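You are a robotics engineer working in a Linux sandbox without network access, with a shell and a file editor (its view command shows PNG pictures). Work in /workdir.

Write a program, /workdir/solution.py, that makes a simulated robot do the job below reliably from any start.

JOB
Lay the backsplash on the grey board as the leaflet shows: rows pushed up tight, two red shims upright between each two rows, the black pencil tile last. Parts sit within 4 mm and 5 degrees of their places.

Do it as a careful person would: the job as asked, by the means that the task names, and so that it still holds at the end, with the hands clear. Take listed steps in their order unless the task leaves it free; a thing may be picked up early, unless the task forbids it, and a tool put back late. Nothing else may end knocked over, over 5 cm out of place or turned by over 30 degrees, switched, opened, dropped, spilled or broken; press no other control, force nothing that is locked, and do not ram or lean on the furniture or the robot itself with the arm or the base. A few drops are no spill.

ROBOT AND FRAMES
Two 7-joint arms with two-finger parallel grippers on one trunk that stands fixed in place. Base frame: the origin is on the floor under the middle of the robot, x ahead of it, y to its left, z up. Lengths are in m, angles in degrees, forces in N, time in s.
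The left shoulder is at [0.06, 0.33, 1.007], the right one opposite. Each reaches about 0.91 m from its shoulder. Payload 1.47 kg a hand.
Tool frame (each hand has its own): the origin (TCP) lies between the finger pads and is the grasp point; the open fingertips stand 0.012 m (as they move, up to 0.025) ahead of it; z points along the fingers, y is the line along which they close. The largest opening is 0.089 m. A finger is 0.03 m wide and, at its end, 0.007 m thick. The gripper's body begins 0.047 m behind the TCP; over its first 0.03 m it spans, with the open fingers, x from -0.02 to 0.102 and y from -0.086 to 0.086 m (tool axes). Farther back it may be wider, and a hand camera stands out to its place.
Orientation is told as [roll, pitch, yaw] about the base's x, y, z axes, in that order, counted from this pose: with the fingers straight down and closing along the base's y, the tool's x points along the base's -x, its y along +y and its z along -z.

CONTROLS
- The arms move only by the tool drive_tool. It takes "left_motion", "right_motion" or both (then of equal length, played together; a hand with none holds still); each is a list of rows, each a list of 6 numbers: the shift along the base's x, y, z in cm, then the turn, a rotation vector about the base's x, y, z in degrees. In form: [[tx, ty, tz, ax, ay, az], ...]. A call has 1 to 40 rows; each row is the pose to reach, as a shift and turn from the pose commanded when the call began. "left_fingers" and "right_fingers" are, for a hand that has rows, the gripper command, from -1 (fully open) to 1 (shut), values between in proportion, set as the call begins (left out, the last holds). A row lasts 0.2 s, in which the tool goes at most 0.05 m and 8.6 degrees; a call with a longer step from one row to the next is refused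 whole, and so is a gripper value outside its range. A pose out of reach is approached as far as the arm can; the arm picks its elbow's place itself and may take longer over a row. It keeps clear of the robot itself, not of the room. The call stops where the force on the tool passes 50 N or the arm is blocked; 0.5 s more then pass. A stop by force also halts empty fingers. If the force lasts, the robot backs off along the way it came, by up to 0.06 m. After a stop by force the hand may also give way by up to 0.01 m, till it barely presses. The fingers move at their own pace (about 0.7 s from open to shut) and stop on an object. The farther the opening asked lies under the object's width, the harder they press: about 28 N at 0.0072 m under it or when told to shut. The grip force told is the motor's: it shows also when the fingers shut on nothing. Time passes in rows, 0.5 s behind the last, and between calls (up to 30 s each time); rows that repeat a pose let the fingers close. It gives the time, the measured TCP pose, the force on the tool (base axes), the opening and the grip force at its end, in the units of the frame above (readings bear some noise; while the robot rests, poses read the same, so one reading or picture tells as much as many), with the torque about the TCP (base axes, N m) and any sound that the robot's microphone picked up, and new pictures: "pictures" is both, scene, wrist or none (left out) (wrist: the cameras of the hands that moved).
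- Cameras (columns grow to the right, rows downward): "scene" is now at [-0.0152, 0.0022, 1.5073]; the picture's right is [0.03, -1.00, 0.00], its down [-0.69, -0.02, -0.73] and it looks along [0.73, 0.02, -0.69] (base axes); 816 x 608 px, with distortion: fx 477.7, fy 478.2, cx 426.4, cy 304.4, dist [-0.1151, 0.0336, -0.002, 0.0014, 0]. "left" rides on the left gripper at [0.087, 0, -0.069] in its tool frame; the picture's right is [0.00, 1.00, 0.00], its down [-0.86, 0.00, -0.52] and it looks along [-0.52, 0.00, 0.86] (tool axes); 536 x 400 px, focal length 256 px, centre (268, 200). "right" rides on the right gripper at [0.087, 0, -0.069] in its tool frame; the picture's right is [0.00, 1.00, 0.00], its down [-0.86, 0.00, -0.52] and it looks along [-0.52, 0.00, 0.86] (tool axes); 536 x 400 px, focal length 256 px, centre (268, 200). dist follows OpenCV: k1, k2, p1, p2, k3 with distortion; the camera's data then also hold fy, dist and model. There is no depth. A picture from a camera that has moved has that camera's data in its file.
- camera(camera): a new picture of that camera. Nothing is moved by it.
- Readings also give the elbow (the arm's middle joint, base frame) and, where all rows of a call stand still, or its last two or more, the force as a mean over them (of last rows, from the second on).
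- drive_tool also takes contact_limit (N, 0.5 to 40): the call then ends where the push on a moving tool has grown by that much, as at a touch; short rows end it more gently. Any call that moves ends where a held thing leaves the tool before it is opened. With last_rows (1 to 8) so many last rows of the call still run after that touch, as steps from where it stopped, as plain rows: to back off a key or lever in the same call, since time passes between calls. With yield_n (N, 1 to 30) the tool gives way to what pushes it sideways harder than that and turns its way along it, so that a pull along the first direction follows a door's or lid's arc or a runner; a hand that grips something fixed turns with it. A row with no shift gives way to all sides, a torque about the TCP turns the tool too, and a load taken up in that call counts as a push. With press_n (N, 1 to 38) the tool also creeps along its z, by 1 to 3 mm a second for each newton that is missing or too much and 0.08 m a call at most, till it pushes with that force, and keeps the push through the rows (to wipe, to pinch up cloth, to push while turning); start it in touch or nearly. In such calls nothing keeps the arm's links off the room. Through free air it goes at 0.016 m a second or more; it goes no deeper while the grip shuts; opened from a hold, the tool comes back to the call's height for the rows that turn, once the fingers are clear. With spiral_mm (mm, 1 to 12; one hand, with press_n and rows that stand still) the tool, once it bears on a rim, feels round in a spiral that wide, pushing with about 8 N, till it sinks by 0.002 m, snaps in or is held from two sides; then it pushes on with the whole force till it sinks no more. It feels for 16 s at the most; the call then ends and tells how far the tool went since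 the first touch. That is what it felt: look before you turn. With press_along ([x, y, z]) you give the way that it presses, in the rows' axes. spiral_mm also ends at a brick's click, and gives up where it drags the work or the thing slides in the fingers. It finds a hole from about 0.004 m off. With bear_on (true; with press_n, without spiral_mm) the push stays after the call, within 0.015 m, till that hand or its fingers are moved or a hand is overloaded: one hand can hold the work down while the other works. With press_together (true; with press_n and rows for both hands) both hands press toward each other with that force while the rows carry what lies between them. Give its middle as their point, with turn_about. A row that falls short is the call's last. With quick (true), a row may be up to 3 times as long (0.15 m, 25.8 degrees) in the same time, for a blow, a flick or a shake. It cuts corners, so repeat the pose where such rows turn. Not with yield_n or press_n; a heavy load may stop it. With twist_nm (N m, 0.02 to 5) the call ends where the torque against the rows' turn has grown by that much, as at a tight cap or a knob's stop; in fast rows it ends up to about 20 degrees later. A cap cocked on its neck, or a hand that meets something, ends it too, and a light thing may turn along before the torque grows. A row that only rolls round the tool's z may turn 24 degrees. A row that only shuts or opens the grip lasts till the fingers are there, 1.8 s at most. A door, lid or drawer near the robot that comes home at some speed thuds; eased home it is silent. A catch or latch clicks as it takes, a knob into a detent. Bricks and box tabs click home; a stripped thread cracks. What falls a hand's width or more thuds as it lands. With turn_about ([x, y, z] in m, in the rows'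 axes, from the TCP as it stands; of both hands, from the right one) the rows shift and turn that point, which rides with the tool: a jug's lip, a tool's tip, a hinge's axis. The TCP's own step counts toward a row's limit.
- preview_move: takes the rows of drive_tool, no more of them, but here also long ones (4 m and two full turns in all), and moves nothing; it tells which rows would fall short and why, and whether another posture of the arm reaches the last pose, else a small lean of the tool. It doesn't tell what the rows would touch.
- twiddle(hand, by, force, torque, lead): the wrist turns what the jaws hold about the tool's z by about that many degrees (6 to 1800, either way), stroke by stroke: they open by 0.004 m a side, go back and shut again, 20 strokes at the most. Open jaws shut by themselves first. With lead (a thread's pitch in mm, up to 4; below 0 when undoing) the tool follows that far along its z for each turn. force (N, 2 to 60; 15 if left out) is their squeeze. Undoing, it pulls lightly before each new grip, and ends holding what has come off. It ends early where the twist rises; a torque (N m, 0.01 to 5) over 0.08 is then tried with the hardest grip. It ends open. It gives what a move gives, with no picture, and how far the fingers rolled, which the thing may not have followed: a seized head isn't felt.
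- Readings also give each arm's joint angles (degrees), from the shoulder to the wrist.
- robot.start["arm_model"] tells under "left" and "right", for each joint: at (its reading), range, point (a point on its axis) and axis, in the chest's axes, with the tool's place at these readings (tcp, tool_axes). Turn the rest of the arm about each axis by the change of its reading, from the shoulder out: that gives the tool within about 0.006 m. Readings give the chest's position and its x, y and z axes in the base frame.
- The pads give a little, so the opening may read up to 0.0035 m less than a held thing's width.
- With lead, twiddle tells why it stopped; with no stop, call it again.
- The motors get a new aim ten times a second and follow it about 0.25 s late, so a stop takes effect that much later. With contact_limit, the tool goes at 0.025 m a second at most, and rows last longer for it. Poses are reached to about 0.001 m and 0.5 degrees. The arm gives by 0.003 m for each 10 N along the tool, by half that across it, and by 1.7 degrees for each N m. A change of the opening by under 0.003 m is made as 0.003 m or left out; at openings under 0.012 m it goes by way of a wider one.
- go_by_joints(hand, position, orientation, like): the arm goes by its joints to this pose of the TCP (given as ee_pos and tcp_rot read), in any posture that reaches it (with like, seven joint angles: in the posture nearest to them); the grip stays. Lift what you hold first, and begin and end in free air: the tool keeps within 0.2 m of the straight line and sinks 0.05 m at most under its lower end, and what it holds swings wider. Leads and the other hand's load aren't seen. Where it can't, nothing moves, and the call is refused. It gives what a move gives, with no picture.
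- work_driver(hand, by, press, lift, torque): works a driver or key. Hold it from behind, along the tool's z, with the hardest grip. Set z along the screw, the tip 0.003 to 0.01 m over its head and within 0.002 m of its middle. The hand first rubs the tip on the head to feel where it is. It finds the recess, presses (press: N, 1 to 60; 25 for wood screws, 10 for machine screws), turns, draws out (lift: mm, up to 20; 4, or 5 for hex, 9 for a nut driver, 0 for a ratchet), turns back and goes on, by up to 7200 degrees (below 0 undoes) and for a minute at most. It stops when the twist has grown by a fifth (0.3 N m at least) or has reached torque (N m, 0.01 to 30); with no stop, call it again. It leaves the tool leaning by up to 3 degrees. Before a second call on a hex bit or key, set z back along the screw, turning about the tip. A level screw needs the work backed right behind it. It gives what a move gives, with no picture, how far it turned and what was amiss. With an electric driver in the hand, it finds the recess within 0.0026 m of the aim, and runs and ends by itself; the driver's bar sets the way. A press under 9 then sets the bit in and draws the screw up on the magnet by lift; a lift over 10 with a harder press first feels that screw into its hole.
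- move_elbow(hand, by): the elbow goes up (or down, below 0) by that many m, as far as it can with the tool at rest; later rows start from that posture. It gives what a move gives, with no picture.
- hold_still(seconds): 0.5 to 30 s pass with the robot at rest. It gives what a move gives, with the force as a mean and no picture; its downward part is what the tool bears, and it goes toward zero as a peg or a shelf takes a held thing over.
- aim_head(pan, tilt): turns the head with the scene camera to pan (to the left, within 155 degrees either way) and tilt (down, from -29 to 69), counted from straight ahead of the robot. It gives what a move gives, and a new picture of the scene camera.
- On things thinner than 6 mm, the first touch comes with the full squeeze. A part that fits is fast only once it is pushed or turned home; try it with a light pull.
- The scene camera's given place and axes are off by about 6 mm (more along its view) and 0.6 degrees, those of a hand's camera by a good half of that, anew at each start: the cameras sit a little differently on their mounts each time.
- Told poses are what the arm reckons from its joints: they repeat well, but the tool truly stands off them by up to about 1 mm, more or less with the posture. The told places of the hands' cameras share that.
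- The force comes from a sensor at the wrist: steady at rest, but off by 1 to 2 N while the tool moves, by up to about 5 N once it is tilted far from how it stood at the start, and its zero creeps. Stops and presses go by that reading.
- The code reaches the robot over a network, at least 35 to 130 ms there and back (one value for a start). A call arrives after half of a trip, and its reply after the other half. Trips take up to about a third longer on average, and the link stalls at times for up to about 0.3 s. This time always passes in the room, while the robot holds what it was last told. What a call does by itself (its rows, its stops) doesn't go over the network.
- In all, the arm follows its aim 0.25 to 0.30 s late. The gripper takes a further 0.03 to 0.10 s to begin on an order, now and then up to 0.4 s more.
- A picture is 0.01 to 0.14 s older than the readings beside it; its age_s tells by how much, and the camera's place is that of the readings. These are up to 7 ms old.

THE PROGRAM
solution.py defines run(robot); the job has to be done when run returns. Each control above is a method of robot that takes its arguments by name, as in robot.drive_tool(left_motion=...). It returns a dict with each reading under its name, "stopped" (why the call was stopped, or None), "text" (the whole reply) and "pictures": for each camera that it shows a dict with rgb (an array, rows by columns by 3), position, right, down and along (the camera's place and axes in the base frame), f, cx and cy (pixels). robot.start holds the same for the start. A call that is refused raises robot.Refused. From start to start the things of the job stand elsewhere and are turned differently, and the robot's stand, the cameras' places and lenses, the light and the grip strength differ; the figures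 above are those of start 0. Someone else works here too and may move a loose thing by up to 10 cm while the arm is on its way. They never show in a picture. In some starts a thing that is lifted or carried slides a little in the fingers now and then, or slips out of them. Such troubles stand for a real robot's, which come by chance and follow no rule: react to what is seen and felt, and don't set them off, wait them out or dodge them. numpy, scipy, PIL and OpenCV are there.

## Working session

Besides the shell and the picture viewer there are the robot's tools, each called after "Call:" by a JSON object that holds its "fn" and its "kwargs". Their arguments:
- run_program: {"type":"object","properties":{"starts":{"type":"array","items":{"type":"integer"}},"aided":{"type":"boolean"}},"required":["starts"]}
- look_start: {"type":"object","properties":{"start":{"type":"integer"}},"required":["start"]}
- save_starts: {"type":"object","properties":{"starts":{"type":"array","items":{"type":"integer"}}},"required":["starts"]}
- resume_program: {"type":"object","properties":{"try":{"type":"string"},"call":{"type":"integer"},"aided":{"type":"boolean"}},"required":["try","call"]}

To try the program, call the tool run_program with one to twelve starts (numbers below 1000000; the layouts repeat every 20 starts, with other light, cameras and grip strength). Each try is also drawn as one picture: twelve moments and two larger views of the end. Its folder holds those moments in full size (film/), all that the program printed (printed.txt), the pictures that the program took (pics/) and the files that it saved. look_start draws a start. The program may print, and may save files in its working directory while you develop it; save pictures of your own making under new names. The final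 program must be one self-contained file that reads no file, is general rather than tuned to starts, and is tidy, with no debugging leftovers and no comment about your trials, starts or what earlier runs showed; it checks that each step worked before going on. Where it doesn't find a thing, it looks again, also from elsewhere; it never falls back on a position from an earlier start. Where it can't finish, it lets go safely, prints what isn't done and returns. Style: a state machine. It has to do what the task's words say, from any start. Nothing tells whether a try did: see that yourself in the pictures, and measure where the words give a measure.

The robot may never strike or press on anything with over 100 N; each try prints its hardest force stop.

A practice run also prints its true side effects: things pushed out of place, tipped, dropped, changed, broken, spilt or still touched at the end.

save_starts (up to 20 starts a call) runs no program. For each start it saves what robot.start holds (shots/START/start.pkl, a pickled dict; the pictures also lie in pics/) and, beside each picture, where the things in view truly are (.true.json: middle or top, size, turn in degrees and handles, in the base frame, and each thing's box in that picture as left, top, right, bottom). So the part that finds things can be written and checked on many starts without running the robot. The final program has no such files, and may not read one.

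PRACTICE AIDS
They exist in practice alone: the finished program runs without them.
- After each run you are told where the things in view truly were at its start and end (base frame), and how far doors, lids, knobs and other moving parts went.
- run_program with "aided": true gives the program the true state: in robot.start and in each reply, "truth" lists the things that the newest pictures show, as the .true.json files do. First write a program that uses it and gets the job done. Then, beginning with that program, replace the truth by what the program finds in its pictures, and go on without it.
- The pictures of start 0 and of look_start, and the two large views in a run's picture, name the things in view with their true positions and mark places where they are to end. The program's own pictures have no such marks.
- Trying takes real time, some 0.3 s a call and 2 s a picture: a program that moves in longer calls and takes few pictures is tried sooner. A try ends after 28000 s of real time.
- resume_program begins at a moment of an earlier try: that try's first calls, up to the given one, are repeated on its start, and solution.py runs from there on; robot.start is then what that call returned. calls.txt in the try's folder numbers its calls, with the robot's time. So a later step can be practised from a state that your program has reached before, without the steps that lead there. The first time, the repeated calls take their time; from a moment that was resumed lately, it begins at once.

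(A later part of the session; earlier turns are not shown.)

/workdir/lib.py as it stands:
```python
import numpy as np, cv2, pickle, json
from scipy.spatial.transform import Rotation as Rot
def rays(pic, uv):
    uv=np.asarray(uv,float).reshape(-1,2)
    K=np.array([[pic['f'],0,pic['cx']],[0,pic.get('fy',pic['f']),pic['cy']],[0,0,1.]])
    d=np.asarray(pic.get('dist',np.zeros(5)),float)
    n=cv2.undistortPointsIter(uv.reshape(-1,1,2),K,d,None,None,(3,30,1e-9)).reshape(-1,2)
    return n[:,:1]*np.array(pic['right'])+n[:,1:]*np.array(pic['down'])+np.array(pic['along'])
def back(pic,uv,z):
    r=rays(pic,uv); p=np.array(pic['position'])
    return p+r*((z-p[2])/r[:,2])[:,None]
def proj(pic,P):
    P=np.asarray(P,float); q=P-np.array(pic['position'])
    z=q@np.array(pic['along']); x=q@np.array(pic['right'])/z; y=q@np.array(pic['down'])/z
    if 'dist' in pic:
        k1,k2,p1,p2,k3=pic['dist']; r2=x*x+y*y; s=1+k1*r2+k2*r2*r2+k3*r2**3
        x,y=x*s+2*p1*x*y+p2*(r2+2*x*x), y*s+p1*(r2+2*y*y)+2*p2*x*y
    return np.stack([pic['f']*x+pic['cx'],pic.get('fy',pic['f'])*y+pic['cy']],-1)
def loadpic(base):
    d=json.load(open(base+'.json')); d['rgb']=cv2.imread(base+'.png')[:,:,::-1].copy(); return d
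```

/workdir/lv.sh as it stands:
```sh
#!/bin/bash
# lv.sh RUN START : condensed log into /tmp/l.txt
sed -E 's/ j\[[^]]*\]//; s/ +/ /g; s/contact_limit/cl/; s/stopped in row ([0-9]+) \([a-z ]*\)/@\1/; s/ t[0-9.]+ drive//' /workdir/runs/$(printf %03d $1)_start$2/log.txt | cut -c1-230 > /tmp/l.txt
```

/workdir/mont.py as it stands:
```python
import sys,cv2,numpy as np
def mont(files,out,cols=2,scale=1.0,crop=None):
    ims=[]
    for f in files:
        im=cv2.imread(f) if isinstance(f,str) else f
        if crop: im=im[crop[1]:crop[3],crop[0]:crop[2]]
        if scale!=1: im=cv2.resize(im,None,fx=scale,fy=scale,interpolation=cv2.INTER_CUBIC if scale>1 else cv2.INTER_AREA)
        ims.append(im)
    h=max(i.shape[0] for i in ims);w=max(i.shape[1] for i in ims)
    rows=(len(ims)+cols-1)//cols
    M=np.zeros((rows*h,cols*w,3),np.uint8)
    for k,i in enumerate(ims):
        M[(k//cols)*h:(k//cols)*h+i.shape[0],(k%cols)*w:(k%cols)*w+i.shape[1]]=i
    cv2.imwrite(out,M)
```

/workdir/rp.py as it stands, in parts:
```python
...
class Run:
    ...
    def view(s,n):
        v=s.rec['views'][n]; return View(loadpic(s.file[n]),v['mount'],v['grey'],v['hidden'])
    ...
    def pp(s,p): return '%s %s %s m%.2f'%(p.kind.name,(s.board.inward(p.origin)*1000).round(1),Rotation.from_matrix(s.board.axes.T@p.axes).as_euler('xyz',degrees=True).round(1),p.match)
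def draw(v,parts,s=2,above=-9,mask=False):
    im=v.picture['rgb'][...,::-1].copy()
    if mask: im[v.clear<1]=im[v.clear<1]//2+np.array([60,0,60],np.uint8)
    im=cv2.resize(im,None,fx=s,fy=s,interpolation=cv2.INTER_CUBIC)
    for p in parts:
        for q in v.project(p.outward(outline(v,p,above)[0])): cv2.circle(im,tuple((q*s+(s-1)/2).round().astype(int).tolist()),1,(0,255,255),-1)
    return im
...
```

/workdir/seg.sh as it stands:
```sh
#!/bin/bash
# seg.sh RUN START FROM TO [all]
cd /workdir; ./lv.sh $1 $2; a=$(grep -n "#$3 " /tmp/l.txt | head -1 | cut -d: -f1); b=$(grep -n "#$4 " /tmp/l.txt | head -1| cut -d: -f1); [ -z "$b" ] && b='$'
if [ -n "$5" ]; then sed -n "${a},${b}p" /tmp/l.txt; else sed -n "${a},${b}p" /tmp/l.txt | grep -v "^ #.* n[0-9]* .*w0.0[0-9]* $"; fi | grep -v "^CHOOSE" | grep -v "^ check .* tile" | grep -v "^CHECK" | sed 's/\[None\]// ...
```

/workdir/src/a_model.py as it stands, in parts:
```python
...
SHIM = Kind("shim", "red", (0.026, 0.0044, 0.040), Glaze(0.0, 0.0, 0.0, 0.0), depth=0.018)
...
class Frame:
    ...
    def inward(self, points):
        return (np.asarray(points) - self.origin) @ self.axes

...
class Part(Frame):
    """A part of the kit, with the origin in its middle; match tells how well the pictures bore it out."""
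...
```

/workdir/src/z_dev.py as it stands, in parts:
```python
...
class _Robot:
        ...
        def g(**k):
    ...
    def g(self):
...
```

View /workdir/runs/020_start5/film.png

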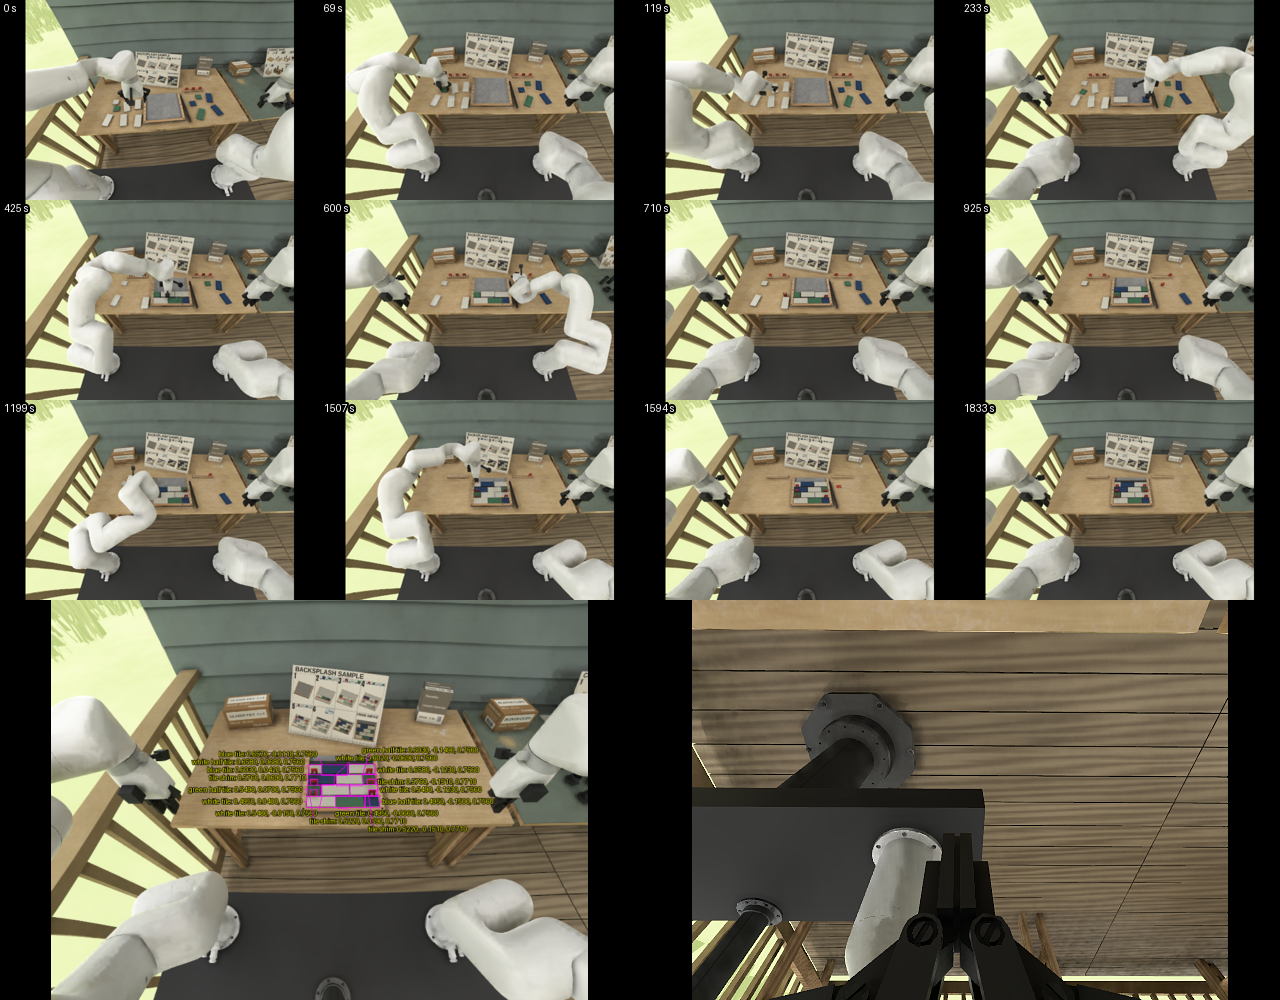

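```bash
cd /workdir && grep "check shim" runs/020_start5/log.txt | tail -24; cat t_chk.py; python3 t_chk.py 20 2>&1 | tail -30
```

```text
  check shim uvh [  52.7 -110.1   20. ] rpy [ 1.6  0.  89.5] m1.00 err [ 0.5 -0.1 -0.5]
  check shim uvh [107.1 110.   20. ] rpy [ 1.6 -0.  91.1] m0.83 err [0.5 0.  1.1]
  check shim uvh [ 106.7 -110.8   20.3] rpy [ 5.6  0.3 88.6] m0.76 err [ 0.1 -0.8 -1.4]
  check shim uvh [ 52.1 109.2  20.3] rpy [ 5.4 -0.2 90.9] m0.73 err [-0.1 -0.8  0.9]
  check shim uvh [  52.  -109.8   20. ] rpy [-0.3 -0.  89.5] m1.00 err [-0.2  0.2 -0.5]
  check shim uvh [106.6 109.1  20. ] rpy [ 0.2 -0.  91. ] m1.00 err [-0.  -0.9  1. ]
  check shim uvh [ 106.6 -109.6   20. ] rpy [ 0.8  0.  88.7] m1.00 err [ 0.   0.4 -1.3]
  check shim uvh [ 53.3 109.9  20. ] rpy [ 3.3 -0.  90.8] m0.54 err [ 1.1 -0.1  0.8]
  check shim uvh [  52.6 -110.1   20. ] rpy [ 1.3  0.  89.5] m1.00 err [ 0.4 -0.1 -0.5]
  check shim uvh [107.7 109.   20.2] rpy [-0.8  0.2 91.2] m0.83 err [ 1.1 -1.   1.2]
  check shim uvh [ 106.6 -111.    20.3] rpy [ 5.5  0.3 88.6] m0.76 err [-0.  -1.  -1.4]
  check shim uvh [161.9 109.2  20.2] rpy [-1.1  0.3 91.5] m0.98 err [ 0.9 -0.8  1.5]
  check shim uvh [ 52.7 109.7  20.2] rpy [ 7.  -0.2 91. ] m0.56 err [ 0.5 -0.3  1. ]
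  check shim uvh [  52.6 -109.9   20. ] rpy [ 1.4  0.  89.5] m1.00 err [ 0.4  0.1 -0.5]
  check shim uvh [107.7 109.2  20.2] rpy [-0.7  0.2 91.2] m0.85 err [ 1.1 -0.8  1.2]
  check shim uvh [ 106.5 -110.9   20.3] rpy [ 5.4  0.3 88.6] m0.78 err [-0.1 -0.9 -1.4]
  check shim uvh [161.2 110.2  20. ] rpy [ 0.9 -0.  91.4] m1.00 err [0.2 0.2 1.4]
  check shim uvh [ 161.4 -109.7   20. ] rpy [ 2.   0.  88.3] m1.00 err [ 0.4  0.3 -1.7]
  check shim uvh [ 52.5 109.9  20.2] rpy [ 6.3 -0.2 90.9] m0.59 err [ 0.3 -0.1  0.9]
  check shim uvh [  52.7 -110.1   20. ] rpy [ 1.5  0.  89.4] m1.00 err [ 0.5 -0.1 -0.6]
  check shim uvh [106.1 109.9  20.3] rpy [ 4.  -0.2 91.2] m0.78 err [-0.5 -0.1  1.2]
  check shim uvh [ 106.4 -111.    20.3] rpy [ 5.2  0.3 88.6] m0.78 err [-0.2 -1.  -1.4]
  check shim uvh [160.9 110.1  20. ] rpy [ 0.9 -0.  91.6] m0.95 err [-0.1  0.1  1.6]
  check shim uvh [ 161.3 -109.8   20. ] rpy [ 1.8  0.  88.2] m1.00 err [ 0.3  0.2 -1.8]
import re,sys,glob,numpy as np
rows=[]
for f in sum([glob.glob(f'runs/{int(r):03d}_*/log.txt') for r in sys.argv[1:]],[]):
    st=None
    for l in open(f):
        if l[0].isupper(): st=l.split()[0]
        m=re.match(r'  (check|laid) (.*) uvh \[(.*?)\] rpy \[(.*?)\] m([\d.]+) err \[(.*?)\]',l)
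        if m: rows.append((st,m[2],np.array(m[4].split(),float),float(m[5]),np.array(m[6].split(),float)))
np.set_printoptions(precision=1,suppress=True,linewidth=170)
for st in ('INSPECT','PUSH','CHECK'):
    for k in sorted({r[1] for r in rows}):
        s=[r for r in rows if r[0]==st and r[1]==k]
        if s:
            e=np.array([r[4] for r in s]); t=np.array([r[2][:2] for r in s])
            print(st,'%-16s'%k,len(s),'match min %.2f'%min(r[3] for r in s),'err min',e.min(0),'max',e.max(0),'sd',e.std(0),*(('lean',t.min(0),t.max(0)) if k=='shim' else ()))
INSPECT blue half tile   4 match min 1.00 err min [11.3  0.2 -0.4] max [11.9  1.3  0.5] sd [0.2 0.4 0.3]
INSPECT blue tile        5 match min 1.00 err min [ 1.5 -2.1 -0.3] max [7.7 0.5 0.3] sd [2.3 0.8 0.2]
INSPECT green half tile  7 match min 0.88 err min [ 4.6 -2.3 -0.5] max [7.7 1.5 0.8] sd [1.  1.3 0.4]
INSPECT green tile       5 match min 0.84 err min [ 0.5 -1.2 -0.5] max [11.8  1.5  0.2] sd [4.4 1.1 0.2]
INSPECT pencil tile      2 match min 0.97 err min [11.8 -1.5  0.1] max [11.9 -1.3  0.4] sd [0.  0.1 0.2]
INSPECT shim             13 match min 0.72 err min [-3.5 -0.7 -0.9] max [6.3 0.4 1.1] sd [2.7 0.3 0.6] lean [-15.2  -0.3] [18.6  0.1]
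INSPECT white half tile  3 match min 1.00 err min [ 3.6 -1.8  0.2] max [ 5.6 -0.5  0.5] sd [0.9 0.6 0.1]
INSPECT white tile       17 match min 1.00 err min [ 5.3 -2.6 -0.4] max [11.3  1.5  0.4] sd [2.1 1.2 0.2]
PUSH blue half tile   4 match min 0.90 err min [ 0.  -0.2  0. ] max [0.4 1.2 0. ] sd [0.2 0.6 0. ]
PUSH blue tile        6 match min 0.90 err min [-0.  -1.2  0. ] max [2.8 1.5 0. ] sd [1.1 1.  0. ]
PUSH green half tile  11 match min 0.90 err min [-0.  -1.8  0. ] max [3.  1.8 0. ] sd [1.2 1.1 0. ]
PUSH green tile       4 match min 0.90 err min [ 0.  -1.2  0. ] max [0.6 1.2 0. ] sd [0.3 1.  0. ]
PUSH pencil tile      2 match min 0.90 err min [-0.  -1.5  0. ] max [ 0.4 -1.3  0. ] sd [0.2 0.1 0. ]
PUSH white half tile  5 match min 0.90 err min [ 0.3 -1.8  0. ] max [ 3.1 -0.   0. ] sd [1.1 0.7 0. ]
PUSH white tile       19 match min 0.90 err min [-0.  -1.3  0. ] max [3.  1.5 0. ] sd [1.2 0.8 0. ]
CHECK blue half tile   32 match min 0.64 err min [-0.  -0.8 -0.2] max [11.8  1.8  0.7] sd [2.7 0.7 0.3]
CHECK blue tile        24 match min 0.78 err min [-2.1 -3.5 -1.2] max [6.9 1.7 0.5] sd [2.7 1.3 0.3]
CHECK green half tile  40 match min 0.70 err min [-1.1 -1.7 -0.7] max [3.6 2.  0.7] sd [1.1 1.1 0.3]
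CHECK green tile       30 match min 0.76 err min [-0.4 -2.3 -0.6] max [1.2 1.1 0.2] sd [0.4 0.9 0.2]
CHECK pencil tile      2 match min 0.79 err min [ 0.  -1.6  0. ] max [0.  0.7 0. ] sd [0.  1.1 0. ]
CHECK shim             72 match min 0.54 err min [-0.6 -2.  -1.8] max [6.1 1.3 1.6] sd [0.8 0.7 1.1] lean [-2.4 -0.4] [22.6  0.3]
CHECK white half tile  9 match min 0.83 err min [-1.4 -0.8 -0.5] max [2.2 0.5 0.5] sd [1.1 0.5 0.4]
CHECK white tile       105 match min 0.82 err min [-2.  -2.  -0.7] max [10.3  1.5  0.9] sd [2.6 0.7 0.3]
```

```bash
cd /workdir && cat src/b_vision.py
```

```text
# ----------------------------------------------------------------------------------------------------- vision

def ramp(values, low, high):
    return np.clip((values - low) / (high - low), 0, 1)


def softened(misses):
    """Misses with the large ones shrunk, so that outliers weigh little in a sum of squares."""
    return np.sign(misses) * np.sqrt(np.log1p(misses ** 2))


class View:
    """A picture with its camera's pose, corrected for the way the camera sits on its mount."""

    def __init__(self, picture, mount=np.zeros(6), grey=None, hidden=()):
        self.picture = picture
        self.logs = np.log(np.asarray(picture["rgb"], np.float32) + 5)
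        self.grey = np.zeros(3, np.float32) if grey is None else grey
        self.signals = {}
        self.remount(mount)
        self.clear = np.zeros(self.logs.shape[:2], np.float32)
        self.clear[2:-2, 2:-2] = 1
        self.clear[self.silhouette(hidden) > 0] = 0

    def remount(self, mount):
        told = Frame(np.array(self.picture["position"], float),
                     np.column_stack([self.picture[k] for k in ("right", "down", "along")]))
        self.camera = Frame(told.outward(mount[:3]), told.axes @ Rotation.from_rotvec(mount[3:]).as_matrix())

    def project(self, points):
        local, lens = self.camera.inward(points), self.picture
        depth = np.maximum(local[..., 2], 0.01)
        x, y = local[..., 0] / depth, local[..., 1] / depth
        if lens.get("dist") is not None:
            k1, k2, p1, p2, k3 = lens["dist"]
            r2 = x * x + y * y
            gain = 1 + r2 * (k1 + r2 * (k2 + r2 * k3))
            x, y = (x * gain + 2 * p1 * x * y + p2 * (r2 + 2 * x * x),
                    y * gain + p1 * (r2 + 2 * y * y) + 2 * p2 * x * y)
        return np.stack([lens["f"] * x + lens["cx"], lens.get("fy", lens["f"]) * y + lens["cy"]], -1)

    def silhouette(self, blocks):
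        """A mask of the pixels that some blocks take up, each given by its corners."""
        mask = np.zeros(self.clear.shape, np.uint8)
        for corners in blocks:
            cv2.fillConvexPoly(mask, cv2.convexHull((4 * self.project(corners)).astype(np.int32)), 1, shift=2)
        return mask

    def along_ray(self, point, z):
        """The point at height z that the camera sees in line with the given one."""
        ray = point - self.camera.origin
        return point + ray * (z - point[2]) / ray[2]

    @staticmethod
    def read(image, pixels):
        """Values of an image at a two-dimensional array of pixel positions."""
        pixels = pixels.astype(np.float32)
        return cv2.remap(image, pixels[..., 0], pixels[..., 1], cv2.INTER_LINEAR)

    def signal(self, colour):
        """An image that runs from 0 to about 1 with the likeness to a colour; the board serves as grey card."""
        if colour not in self.signals:
            r, g, b = np.moveaxis(self.logs - self.grey, -1, 0)
            light, cool, green = (r + g + b) / 3, b - r, g - (r + b) / 2
            neutral = np.minimum(ramp(-cool, -0.30, -0.12), ramp(-green, -0.14, -0.07))
            self.signals[colour] = {
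                "grey": lambda: ramp(cool, 0.0, 0.4),
                "white": lambda: ramp(b, -0.3, 0.45) * neutral,
                "green": lambda: ramp(green, 0.02, 0.17) * ramp(cool, -0.40, -0.15),
                "blue": lambda: ramp(cool, -0.05, 0.35) * ramp(-green, -0.14, -0.06),
                "black": lambda: ramp(-r, 0.0, 0.7) * ramp(cool, -0.45, -0.2) * neutral,
                "red": lambda: ramp(r - g, 0.25, 0.9),
                "bare": lambda: ramp(-abs(cool + 0.22), -0.105, -0.045) * ramp(light, -0.5, -0.25) * neutral,
            }[colour]().astype(np.float32)
        return self.signals[colour]

    def unexplained(self, colour, known):
        """The signal of a colour, apart from what the known parts account for; bare clay does not pass for white."""
        blocks = [part.outward(CORNERS * (part.half + 0.003)) for part in known if part.kind.colour == colour]
        signal = self.signal(colour) * self.clear * (1 - self.silhouette(blocks))
        return signal * (1 - self.signal("bare")) if colour == "white" else signal

    def mean_logs(self, points):
        """The median log colour at those of the points that are in sight."""
        pixels = self.project(points.reshape(1, -1, 3))
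        return np.median(self.read(self.logs, pixels)[self.read(self.clear, pixels) > 0.99], axis=0)


def search(view, kind, frame, span_u, span_v, floor, known=(), cell=0.002):
    """Further parts of a kind that lie flat at the height floor within two spans of a frame, the best first."""
    length, width, height = kind.size
    border = int(np.hypot(length, width) / 2 / cell) + 8
    us, vs = (np.arange(low - border * cell, high + border * cell, cell) for low, high in (span_u, span_v))
    points = frame.outward(lattice(us, vs))
    points[..., 2] = floor + (kind.glaze.foot + height) / 2
    pixels = view.project(points)
    plan, seen = view.read(view.signal(kind.colour), pixels), view.read(view.clear, pixels) > 0.99
    fresh = view.read(view.unexplained(kind.colour, known), pixels)
    core = cv2.blur(plan * seen, (int(0.6 * width / cell) | 1,) * 2) > 0.4
    core[:border] = core[-border:] = core[:, :border] = core[:, -border:] = False
    middles = np.argwhere(core)
    if not len(middles):
        return []
    inside, outside = (cv2.blur(np.where(seen, image, fill).astype(np.float32), (2, 2)).ravel()
                       for image, fill in (((plan + 3 * fresh) / 4, 0.2), (fresh, 0.6)))
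    along, across = np.linspace(-1, 1, 12) * (length / 2 - 0.005), np.linspace(-1, 1, 6) * (width / 2 - 0.005)
    strips = [lattice(along, [sign * (width / 2 + 0.0055)]) for sign in (-1, 1)]
    strips += [lattice([sign * (length / 2 + 0.0055)], across) for sign in (-1, 1)]
    index = middles @ (len(vs), 1)
    yaws = np.arange(-kind.turn / 2, kind.turn / 2, np.degrees(0.004 / length))

    def mean(image, offsets, yaw):
        steps = np.ceil(offsets.reshape(-1, 3) @ spin(yaw)[:2].T / cell).astype(int) @ (len(vs), 1)
        return image[index[:, None] + steps].mean(1)

    scores = []
    for yaw in yaws:
        around = np.array([mean(outside, strip, yaw) for strip in strips])
        scores.append(mean(inside, lattice(along, across), yaw) - (around.max(0) + around.mean(0)) / 2)
    best, turns = np.max(scores, 0), yaws[np.argmax(scores, 0)]
    found = []
    while best.max() > 0.28:
        k = best.argmax()
        origin = np.append(points[tuple(middles[k])][:2], floor + height / 2)
        found.append(Part(origin, spin(frame.yaw + turns[k]), kind, best[k]))
        best[found[-1].distance(points[middles[:, 0], middles[:, 1]]) < 0.4 * width] = 0
    return found


def red_patches(view, frame, span_u, span_v, z, known=(), cell=0.001):
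    """The middles of further shim-sized red patches within two spans of a frame, taken to lie at height z."""
    points = frame.outward(lattice(np.arange(*span_u, cell), np.arange(*span_v, cell)))
    points[..., 2] = z
    red = (view.read(view.unexplained("red", known), view.project(points)) > 0.4).astype(np.uint8)
    count, labels = cv2.connectedComponents(cv2.morphologyEx(red, cv2.MORPH_OPEN, np.ones((5, 5))))
    patches = sorted((points[labels == label] for label in range(1, count)), key=len, reverse=True)
    return [patch.mean(0) for patch in patches if 0.0001 < len(patch) * cell ** 2 < 0.003]


def outline(view, part, above):
    """Points (in the part's axes) on the edges that bound the part's colour in a view, with the edges' ways."""
    foot, _, radius, rim = part.kind.glaze
    half = part.half - (rim, rim, 0)
    bounds = np.array([UP * foot - half, half])
    eye = part.inward(view.camera.origin)
    facing = np.array([eye < bounds[0], eye > bounds[1]])
    points, ways = [], []
    for way, (a, b) in enumerate(((1, 2), (0, 2), (0, 1))):
        low, high = bounds[:, way]
        for i, j in ((0, 0), (0, 1), (1, 0), (1, 1)):
            if facing[i, a] == facing[j, b] or high - low < 0.0125:
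                continue
            corner, outward, direction = np.zeros(3), np.zeros(3), np.eye(3)[way]
            corner[[a, b]], outward[[a, b]] = (bounds[i, a], bounds[j, b]), (2 * i - 1, 2 * j - 1)
            if outward[2] > 0:
                normal = np.cross(direction, eye - corner)
                corner += radius * (normal * np.sign(normal @ outward) / np.linalg.norm(normal) - outward)
            stations = np.linspace(low + 0.003, high - 0.003, int(np.clip((high - low) / 0.002, 8, 30)))
            points += [corner + direction * station for station in stations]
            ways += [direction] * len(stations)
    keep = part.outward(points)[:, 2] > above
    return np.array(points)[keep], np.array(ways)[keep]


Edges = namedtuple("Edges", "points pixels normals strengths doubts")


def edges(view, part, reach, above):
    """Where the colour ends across a part's outline, up to reach away from it."""
    points, ways = outline(view, part, above)
    if not len(points):
        return Edges(points, np.zeros((0, 2)), np.zeros((0, 2)), np.zeros(0), np.zeros(0))
    pixels = view.project(part.outward(points))
    tangents = view.project(part.outward(points + 0.001 * ways)) - pixels
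    tangents /= np.linalg.norm(tangents, axis=1, keepdims=True) + 1e-9
    normals = tangents[:, ::-1] * (1, -1)
    normals *= np.sign(((pixels - view.project(part.origin)) * normals).sum(1, keepdims=True))
    foot, doubt, *_ = part.kind.glaze
    lower = points - UP * doubt * np.isclose(points[:, 2:] + part.half[2], foot)
    doubts = abs(((view.project(part.outward(lower)) - pixels) * normals).sum(1))

    span = max(2.5, reach * view.picture["f"] / np.linalg.norm(part.origin - view.camera.origin))
    offsets = np.arange(-np.ceil(span) - 2, np.ceil(span) + 2.1, 0.5)
    lines = pixels[:, None] + offsets[:, None] * normals[:, None]
    profiles = np.mean([view.read(view.signal(part.kind.colour), lines + k * tangents[:, None]) for k in (-1, 0, 1)], 0)
    seen = view.read(view.clear, lines) > 0.99
    drops = (profiles[:, :-6] - profiles[:, 6:] + profiles[:, 2:-4] - profiles[:, 4:-2]) * (seen[:, :-6] & seen[:, 6:])
    offsets = offsets[3:-3]
    peak = np.clip((drops * (1 - 0.3 * (offsets / span) ** 2)).argmax(1), 1, len(offsets) - 2)
    before, top, after = (drops[np.arange(len(points)), peak + k] for k in (-1, 0, 1))
    shifts = offsets[peak] + 0.25 * np.clip((after - before) / np.maximum(2 * top - before - after, 1e-6), -2, 2)
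    keep = seen[:, seen.shape[1] // 2 - 4:seen.shape[1] // 2 + 5].all(1)
    return Edges(*(values[keep] for values in (points, pixels + shifts[:, None] * normals, normals, top, doubts)))


# How far a part may be off along and about its own axes; it turns about the middle of its underside.
FLAT, UNTURNED = (0.01, 0.01, 0, 0, 0, 10), (0.01, 0.01, 0, 0, 0, 0)
LEANING, ANY_WAY = (0.008, 0.001, 0, 8, 0, 1), (0.01, 0.01, 0.01, 10, 10, 10)


def refine(views, part, freedom=FLAT, reach=0.008, above=-np.inf):
    """Fit a part's outline to the pictures; its match is the share of the outline that they bear out."""
    scale = np.array(freedom, float)

    def moved(steps):
        change, foot = steps * scale, -part.half * UP
        turn = Rotation.from_rotvec(change[3:], degrees=True).as_matrix()
        return replace(part, origin=part.outward(change[:3] + foot - turn @ foot), axes=part.axes @ turn)

    def misses(steps, found):
        trial = moved(steps)
        return np.concatenate([((view.project(trial.outward(edge.points)) - edge.pixels) * edge.normals).sum(1)
                               / np.hypot(1, edge.doubts / 1.5) for view, edge in zip(views, found)])

    steps = np.zeros(6)
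    for span, softness in ((reach, 3.0), (reach * 0.6, 2.0), (reach * 0.3, 1.5), (0.0015, 1.5)):
        found = [edges(view, moved(steps), span, above) for view in views]
        strong = np.concatenate([edge.strengths for edge in found]) > 0.2
        if strong.sum() < 8:
            return replace(part, match=0.0)
        steps = least_squares(lambda s: np.append(softened(misses(s, found)[strong] / softness), s), steps,
                              max_nfev=15).x
    return replace(moved(steps), match=np.mean(strong & (abs(misses(steps, found)) < 1.8)))


def best_match(parts):
    return max(parts, key=lambda part: part.match, default=None)


def fit_standing(views, shim, above):
    """Fit a shim that stands on its legs and may lean either way; only what is above a height is in sight."""
    foot = shim.outward((0, 0, 0.005 - shim.half[2]))
    leans = [spin(shim.yaw) @ spin(lean, "x") for lean in (0, -18, 18)]
    return best_match(refine(views, Part(foot + axes[:, 2] * (shim.half[2] - 0.005), axes, SHIM), LEANING, above=above)
                      for axes in leans)


def red_masks(views, near, known):
    """In each view, the red pixels about a point that belong to none of the known shims."""
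    return [(view.unexplained("red", known) > 0.5) * view.silhouette([near + 0.045 * CORNERS]) for view in views]


def triangulate(views, masks, near):
    """The point in line with the middles of the masks."""
    middles = [np.argwhere(mask).mean(0)[::-1] for mask in masks]
    return least_squares(lambda point: np.ravel([view.project(point) for view in views] - np.array(middles)),
                         near, x_scale=0.001).x


def fit_fallen(views, masks, middle):
    """The shim, in whatever attitude, whose silhouettes agree best with the masks, and how well they do."""
    areas = [cv2.countNonZero(mask) for mask in masks]

    def overlap(shim):
        drawn = [view.silhouette(shim.outward(SHIM_BLOCKS)) for view in views]
        shared = [cv2.countNonZero(mask & shape) for mask, shape in zip(masks, drawn)]
        return sum(shared) / (sum(areas) + sum(map(cv2.countNonZero, drawn)) - sum(shared))

    attitudes = Rotation.from_quat(np.random.default_rng(0).normal(size=(1500, 4))).as_matrix()
    trials = sorted((Part(middle - 0.002 * axes[:, 2], axes, SHIM) for axes in attitudes), key=overlap)
    best = max((refine(views, trial, ANY_WAY, 0.005) for trial in trials[-12:]), key=overlap)
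    best = max((best, replace(best, axes=best.axes * (-1, 1, -1))), key=overlap)
    return best, overlap(best)


def find_groove(view, guess, cell=0.0002):
    """The middle of a rack's dark groove near a frame whose first axis runs across it."""
    points = guess.outward(lattice(np.arange(-0.01, 0.01, cell), np.linspace(-0.012, 0.012, 13)))
    width = round(GROOVE / cell)
    light = np.convolve(view.read(view.logs[..., 0], view.project(points)).mean(1), np.ones(width), "valid")
    return points[light.argmin() + width // 2].mean(0)


def find_screw(view, guess, radius):
    """The pixel of a dark screw head on a batten within radius of a guess, or None."""
    cell, rim = 0.0004, 18
    steps = np.arange(-int(radius / cell) - rim, int(radius / cell) + rim + 1) * cell
    points = guess + lattice(steps, steps)
    pixels = view.project(points)
    red = view.read(np.exp(view.logs[..., 0]), pixels)
    offsets = lattice(*[np.arange(-rim, rim + 1) * cell] * 2)
    distance = np.linalg.norm(offsets, axis=-1)
    ring, disc = ((distance > 0.0052) & (distance < 0.007)).astype(np.uint8), (distance < 0.0018).astype(np.uint8)
    around = cv2.erode(red * (view.read(view.clear, pixels) > 0.99), ring)
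    score = ((around - cv2.dilate(red, disc)) / (around + 10))[rim:-rim, rim:-rim]
    i, j = np.unravel_index(score.argmax(), score.shape)
    if score[i, j] < 0.2:
        return None
    patch = red[i:i + 2 * rim + 1, j:j + 2 * rim + 1]
    bright, dark = np.median(patch[ring > 0]), patch[disc > 0].mean()
    weights = ramp((bright - patch) / (bright - dark), 0.25, 0.75) * (distance < 0.0062)
    return view.project(points[i + rim, j + rim] + np.tensordot(weights, offsets, 2) / weights.sum())
```

```bash
cd /workdir && cat > /tmp/t.py <<'E'
import sys; sys.path.insert(0,'/workdir')
from rp import *
R=Run('20.5')
fs=[f for f in R.fits if f['state']=='check' and f['kind']=='shim']
n=fs[-1]['views'][0]; v=R.view(n)
ps=[]
fs=[f for f in fs if f['views'][0]==n]
for k in range(0,len(fs),3):
    f=max(fs[k:k+3],key=lambda f:f['out'][2]); p=Part(f['out'][0],f['out'][1],SHIM,f['out'][2]); ps.append(p); print([R.pp(Part(g['out'][0],g['out'][1],SHIM,g['out'][2])) for g in fs[k:k+3]])
im=draw(v,ps,3,R.board.origin[2]+0.013)
cv2.imwrite('/workdir/v/a.png',im[:900])
for t in R.rec['views'][n]['truth']:
    if 'shim' in t['name']: print((R.board.inward(t['centre'])*1000).round(1),t['tilt'],t['yaw'])
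E
python3 /tmp/t.py
```

```text
['shim [ 53.1 109.9  20. ] [ 2.9 -0.  90.8] m0.54', 'shim [ 54.  109.7  20.2] [ 0.8  0.1 90.7] m0.54', 'shim [ 52.5 109.9  20.2] [ 6.3 -0.2 90.9] m0.59']
['shim [  52.7 -110.1   20. ] [ 1.5  0.  89.4] m1.00', 'shim [  53.4 -109.7   20.2] [-0.9 -0.1 89.4] m1.00', 'shim [  52.1 -110.3   20.3] [ 4.8  0.1 89.5] m0.98']
['shim [106.7 109.7  20. ] [ 1.1 -0.  91.2] m0.73', 'shim [107.5 109.2  20.2] [-1.2  0.2 91.2] m0.76', 'shim [106.1 109.9  20.3] [ 4.  -0.2 91.2] m0.78']
['shim [ 107.1 -110.8   20. ] [ 2.3  0.  88.7] m0.68', 'shim [ 108.  -110.3   20.2] [ 0.1 -0.2 88.7] m0.68', 'shim [ 106.4 -111.    20.3] [ 5.2  0.3 88.6] m0.78']
['shim [160.9 110.1  20. ] [ 0.9 -0.  91.6] m0.95', 'shim [161.7 109.2  20.1] [-1.5  0.3 91.5] m0.93', 'shim [160.3 110.7  20.3] [ 3.1 -0.2 91.3] m0.90']
['shim [ 161.3 -109.8   20. ] [ 1.8  0.  88.2] m1.00', 'shim [ 162.  -109.    20.1] [-0.4 -0.3 88.2] m1.00', 'shim [ 160.7 -110.5   20.2] [ 3.9  0.3 88.5] m0.98']
[107.1 108.3  20.2] 0 90.0
[ 105.7 -111.7   20.2] 0 -90.0
[ 53.1 108.6  20.2] 180 90.0
[  51.7 -111.4   20.2] 0 -90.0
```

View /workdir/v/a.png

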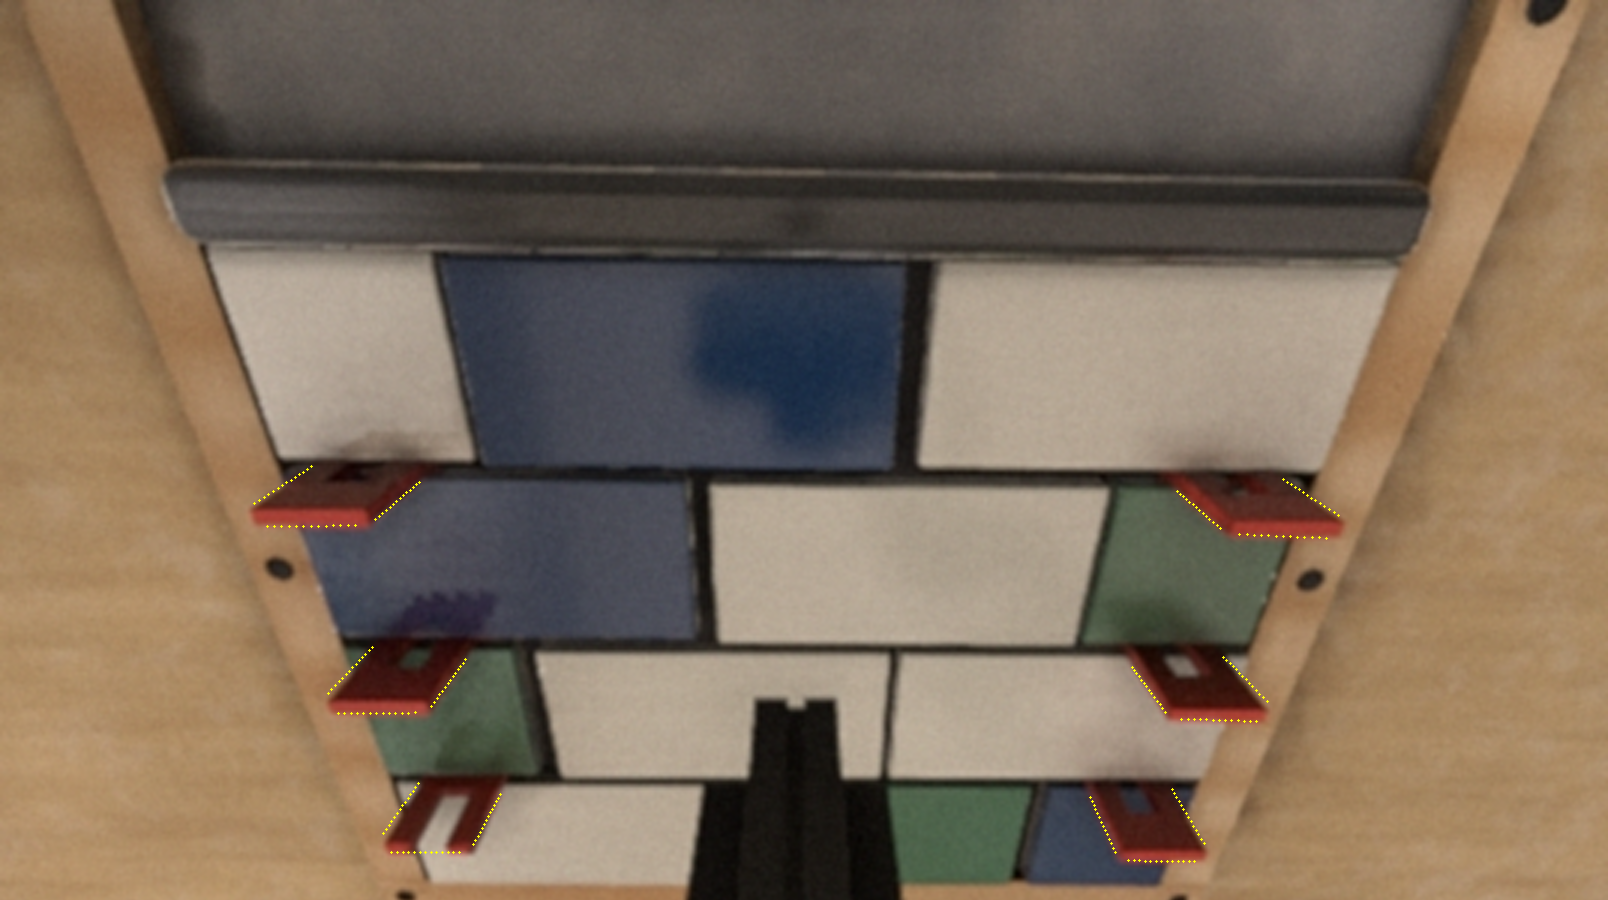

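```bash
cd /workdir && ./seg.sh 20 5 190 400 | grep -v "^ #" | grep -v "^ check" | head -120
```

```text
CARRY [shim of row 2 at -110 mm]
 SETBACK TEST drop of shim
RECOVER [shim of row 2 at -110 mm]
SEEK [shim of row 2 at -110 mm]
 TRUE tile shim [ 157.3 -336.1 2.1] 94.0 tilt 90
 TRUE blue tile [ 48.8 -428.4 -5.9] 19.0 tilt 0
 examined [ 163. -336. 0.] -> ('shim  [ 158.1 -334.1 2.4] rpy [ -1.2 0.4 -175.2] m0.85', (0.0044, 0.04, 0.026)) | TRUE tile shim [ 157.3 -336.1 2.1] y94 t90.0
APPROACH 
 TRUE tile shim [ 157.3 -336.1 2.1] 94.0 tilt 90
 seen shim  [ 158.1 -335.7 2.4] rpy [ -1.2 0.4 -177.1] m0.80 ('right', array([ 3.2, 0.4, -1.2]), 0.018)
GRIP 
PARK 
SEEK 
 TRUE tile shim [ 124.9 -250.9 -8.9] -179.0 tilt 90
 examined [ 119. -244. 0.] -> ('shim  [ 125. -249.3 -8.8] rpy [ 0. 0. -89.2] m0.88', (0.04, 0.026, 0.0044)) | TRUE tile shim [ 124.9 -250.9 -8.9] y-179 t90.0
APPROACH 
 TRUE tile shim [ 124.9 -250.9 -8.9] -179.0 tilt 90
 seen shim  [ 125.4 -250.3 -8.8] rpy [ 0. 0. -89.4] m0.80 ('right', array([90.9, 0. , 0. ]), 0.018)
GRIP 
PARK 
STAND_UP 
 SETBACK the right arm fell short of its aim
RECOVER 
SEEK 
 TRUE tile shim [ 294. -227.9 13.1] 90.0 tilt 1
 TRUE green half tile [ 208.4 -320.4 -5.9] -1.0 tilt 0
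 examined [ 317. -234. 0.] -> ('shim  [ 293.7 -226.8 13. ] rpy [ 0.3 0. 89.3] m0.86', (0.026, 0.0044, 0.04)) | TRUE tile shim [ 294. -227.9 13.1] y90 t1.0
 TRUE green tile [ 25.3 -26.2 5.1] -90.0 tilt 0
APPROACH [shim of row 2 at -110 mm]
 TRUE tile shim [ 293.6 -291.9 13.1] -90.0 tilt 0
 seen shim  [ 294.3 -291.2 13. ] rpy [ 0. 0. 90.] m0.94 ('right', array([90.4, 0. , 0. ]), 0.018)
GRIP [shim of row 2 at -110 mm]
CARRY [shim of row 2 at -110 mm]
SET_DOWN [shim of row 2 at -110 mm]
INSPECT [shim of row 2 at -110 mm]
 TRUE blue half tile [ 24.7 -110.2 5.1] 90.0 tilt 0
 TRUE tile shim [ 48.7 -111.4 19.2] -90.0 tilt 18
 TRUE blue half tile [ 24.7 -110.2 5.1] 90.0 tilt 0
 TRUE tile shim [ 48.7 -111.4 19.2] -90.0 tilt 18
 laid shim  [ 48.7 -110.2 19.4] rpy [-14. -0.1 89.5] m0.90 err [-3.5 -0.2 -0.5]
PUSH [white tile of row 2 at -82 mm]
 laid white tile  [ 79.4 -82.6 5. ] rpy [ 0. 0. 90.] m0.90 err [ 0. -0.1 0. ]
APPROACH [shim of row 2 at +110 mm]
 TRUE tile shim [297.2 288.1 13.1] -90.0 tilt 0
 seen shim  [296.7 289.2 13. ] rpy [ 0. 0. 90.] m1.00 ('left', array([-89.6, 0. , 0. ]), 0.018)
GRIP [shim of row 2 at +110 mm]
CARRY [shim of row 2 at +110 mm]
 SETBACK TEST drop of shim
RECOVER [shim of row 2 at +110 mm]
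SEEK [shim of row 2 at +110 mm]
 TRUE tile shim [ 85.7 199.4 9.1] 91.0 tilt 180
 examined [ 87. 201. 0.] -> ('shim  [ 84.9 201.1 9. ] rpy [-0.9 0. 90.2] m0.85', (0.026, 0.0044, 0.04)) | TRUE tile shim [ 85.7 199.4 9.1] y91 t180.0
 TRUE green tile [ 25.3 -26.2 5.1] -90.0 tilt 0
APPROACH [shim of row 2 at +110 mm]
 TRUE tile shim [ 85.7 199.4 9.1] 91.0 tilt 180
 seen shim  [ 86.1 200.5 9. ] rpy [-0.9 0. 90.2] m0.84 ('left', array([-89.4, 0. , -0.9]), 0.018)
GRIP [shim of row 2 at +110 mm]
CARRY [shim of row 2 at +110 mm]
SET_DOWN [shim of row 2 at +110 mm]
INSPECT [shim of row 2 at +110 mm]
 laid shim  [ 52.5 109.6 19.3] rpy [ 1. 0.1 90.8] m0.94 err [ 0.3 -0.4 0.8]
PUSH [green half tile of row 2 at +110 mm]
 laid green half tile  [ 80.7 111.1 5. ] rpy [ 0. 0. 90.] m0.90 err [1.3 1.1 0. ]
PUSH [white tile of row 2 at +28 mm]
 laid white tile  [79.5 26.4 5. ] rpy [ 0. 0. 90.] m0.90 err [ 0.1 -1.1 0. ]
 TRUE green tile [ 25.3 -26.2 5.1] -90.0 tilt 0
APPROACH [blue tile of row 3 at +82 mm]
 TRUE blue tile [ 188.9 -411.3 -5.9] -12.0 tilt 0
 seen blue tile  [ 188. -409.8 -6. ] rpy [ 0. 0. -11.8] m1.00 ('right', array([-11.4, 0. , 0. ]), 0.018)
GRIP [blue tile of row 3 at +82 mm]
CARRY [blue tile of row 3 at +82 mm]
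SET_DOWN [blue tile of row 3 at +82 mm]
INSPECT [blue tile of row 3 at +82 mm]
 TRUE blue tile [140.9 82.1 5.1] 90.0 tilt 0
 laid blue tile  [141.5 81.5 5. ] rpy [ 0. 0. 90.1] m1.00 err [ 7.7 -1. 0.1]
APPROACH [green half tile of row 3 at -110 mm]
 TRUE green half tile [ 208.4 -320.4 -5.9] -1.0 tilt 0
 seen green half tile  [ 208.2 -319.2 -6. ] rpy [ 0. 0. -0.8] m1.00 ('right', array([-0.4, 0. , 0. ]), 0.018)
GRIP [green half tile of row 3 at -110 mm]
CARRY [green half tile of row 3 at -110 mm]
SET_DOWN [green half tile of row 3 at -110 mm]
INSPECT [green half tile of row 3 at -110 mm]
 TRUE green half tile [ 140.8 -108.9 5.1] 90.0 tilt 0
 laid green half tile  [ 141. -108.5 5. ] rpy [ 0. 0. 90.] m1.00 err [7.2 1.5 0. ]
APPROACH [white tile of row 3 at -28 mm]
 TRUE white tile [ 41.1 427.7 -5.9] -14.0 tilt 0
 seen white tile  [ 39.2 429.2 -6. ] rpy [ 0. 0. -13.6] m1.00 ('left', array([-13.2, 0. , 0. ]), 0.018)
GRIP [white tile of row 3 at -28 mm]
CARRY [white tile of row 3 at -28 mm]
SET_DOWN [white tile of row 3 at -28 mm]
INSPECT [white tile of row 3 at -28 mm]
 TRUE white tile [140.2 -29.9 5.1] -90.0 tilt 0
 laid white tile  [139.4 -28.8 5. ] rpy [ 0. 0. 90.] m1.00 err [ 5.6 -1.3 -0. ]
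PUSH [blue tile of row 3 at +82 mm]
 laid blue tile  [136.6 81.5 5. ] rpy [ 0. 0. 90.] m0.90 err [ 2.8 -1. 0. ]
PUSH [green half tile of row 3 at -110 mm]
 laid green half tile  [ 136.6 -108.5 5. ] rpy [ 0. 0. 90.] m0.90 err [2.8 1.5 0. ]
APPROACH [shim of row 3 at -110 mm]
 TRUE tile shim [ 294. -227.9 13.1] 90.0 tilt 1
 seen shim  [ 294.4 -226.8 13. ] rpy [ 0.3 0. 89.3] m0.84 ('right', array([89.7, -0. , -0.3]), 0.018)
GRIP [shim of row 3 at -110 mm]
CARRY [shim of row 3 at -110 mm]
 SETBACK TEST drop of shim
RECOVER [shim of row 3 at -110 mm]
SEEK [shim of row 3 at -110 mm]
 TRUE tile shim [ 188.8 -267.2 9.1] -86.0 tilt 180
 examined [ 196. -269. 0.] -> ('shim  [ 189.4 -265.4 7.4] rpy [ 0.4 -0.9 5.4] m0.81', (0.0044, 0.026, 0.04)) | TRUE tile shim [ 188.8 -267.2 9.1] y-86 t180.0
APPROACH 
 TRUE tile shim [ 188.8 -267.2 9.1] -86.0 tilt 180
 seen shim  [ 187.9 -266.3 7.4] rpy [ 0.5 -0.8 0. ] m0.82 ('right', array([ 0.4, 0.8, -0.5]), 0.018)
GRIP 
PARK 
SEEK 
 TRUE tile shim [ 136. -235.9 -8.9] -87.0 tilt 90
 examined [ 132. -232. 0.] -> ('shim  [ 136. -234.9 -8.8] rpy [ 0. 0. -176.7] m0.90', (0.04, 0.026, 0.0044)) | TRUE tile shim [ 136. -235.9 -8.9] y-87 t90.0
APPROACH 
 TRUE tile shim [ 136. -235.9 -8.9] -87.0 tilt 90
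 seen shim  [ 135.3 -235.2 -8.8] rpy [ 0. 0. -176.7] m0.85 ('right', array([3.6, 0. , 0. ]), 0.018)
GRIP 
PARK 
```

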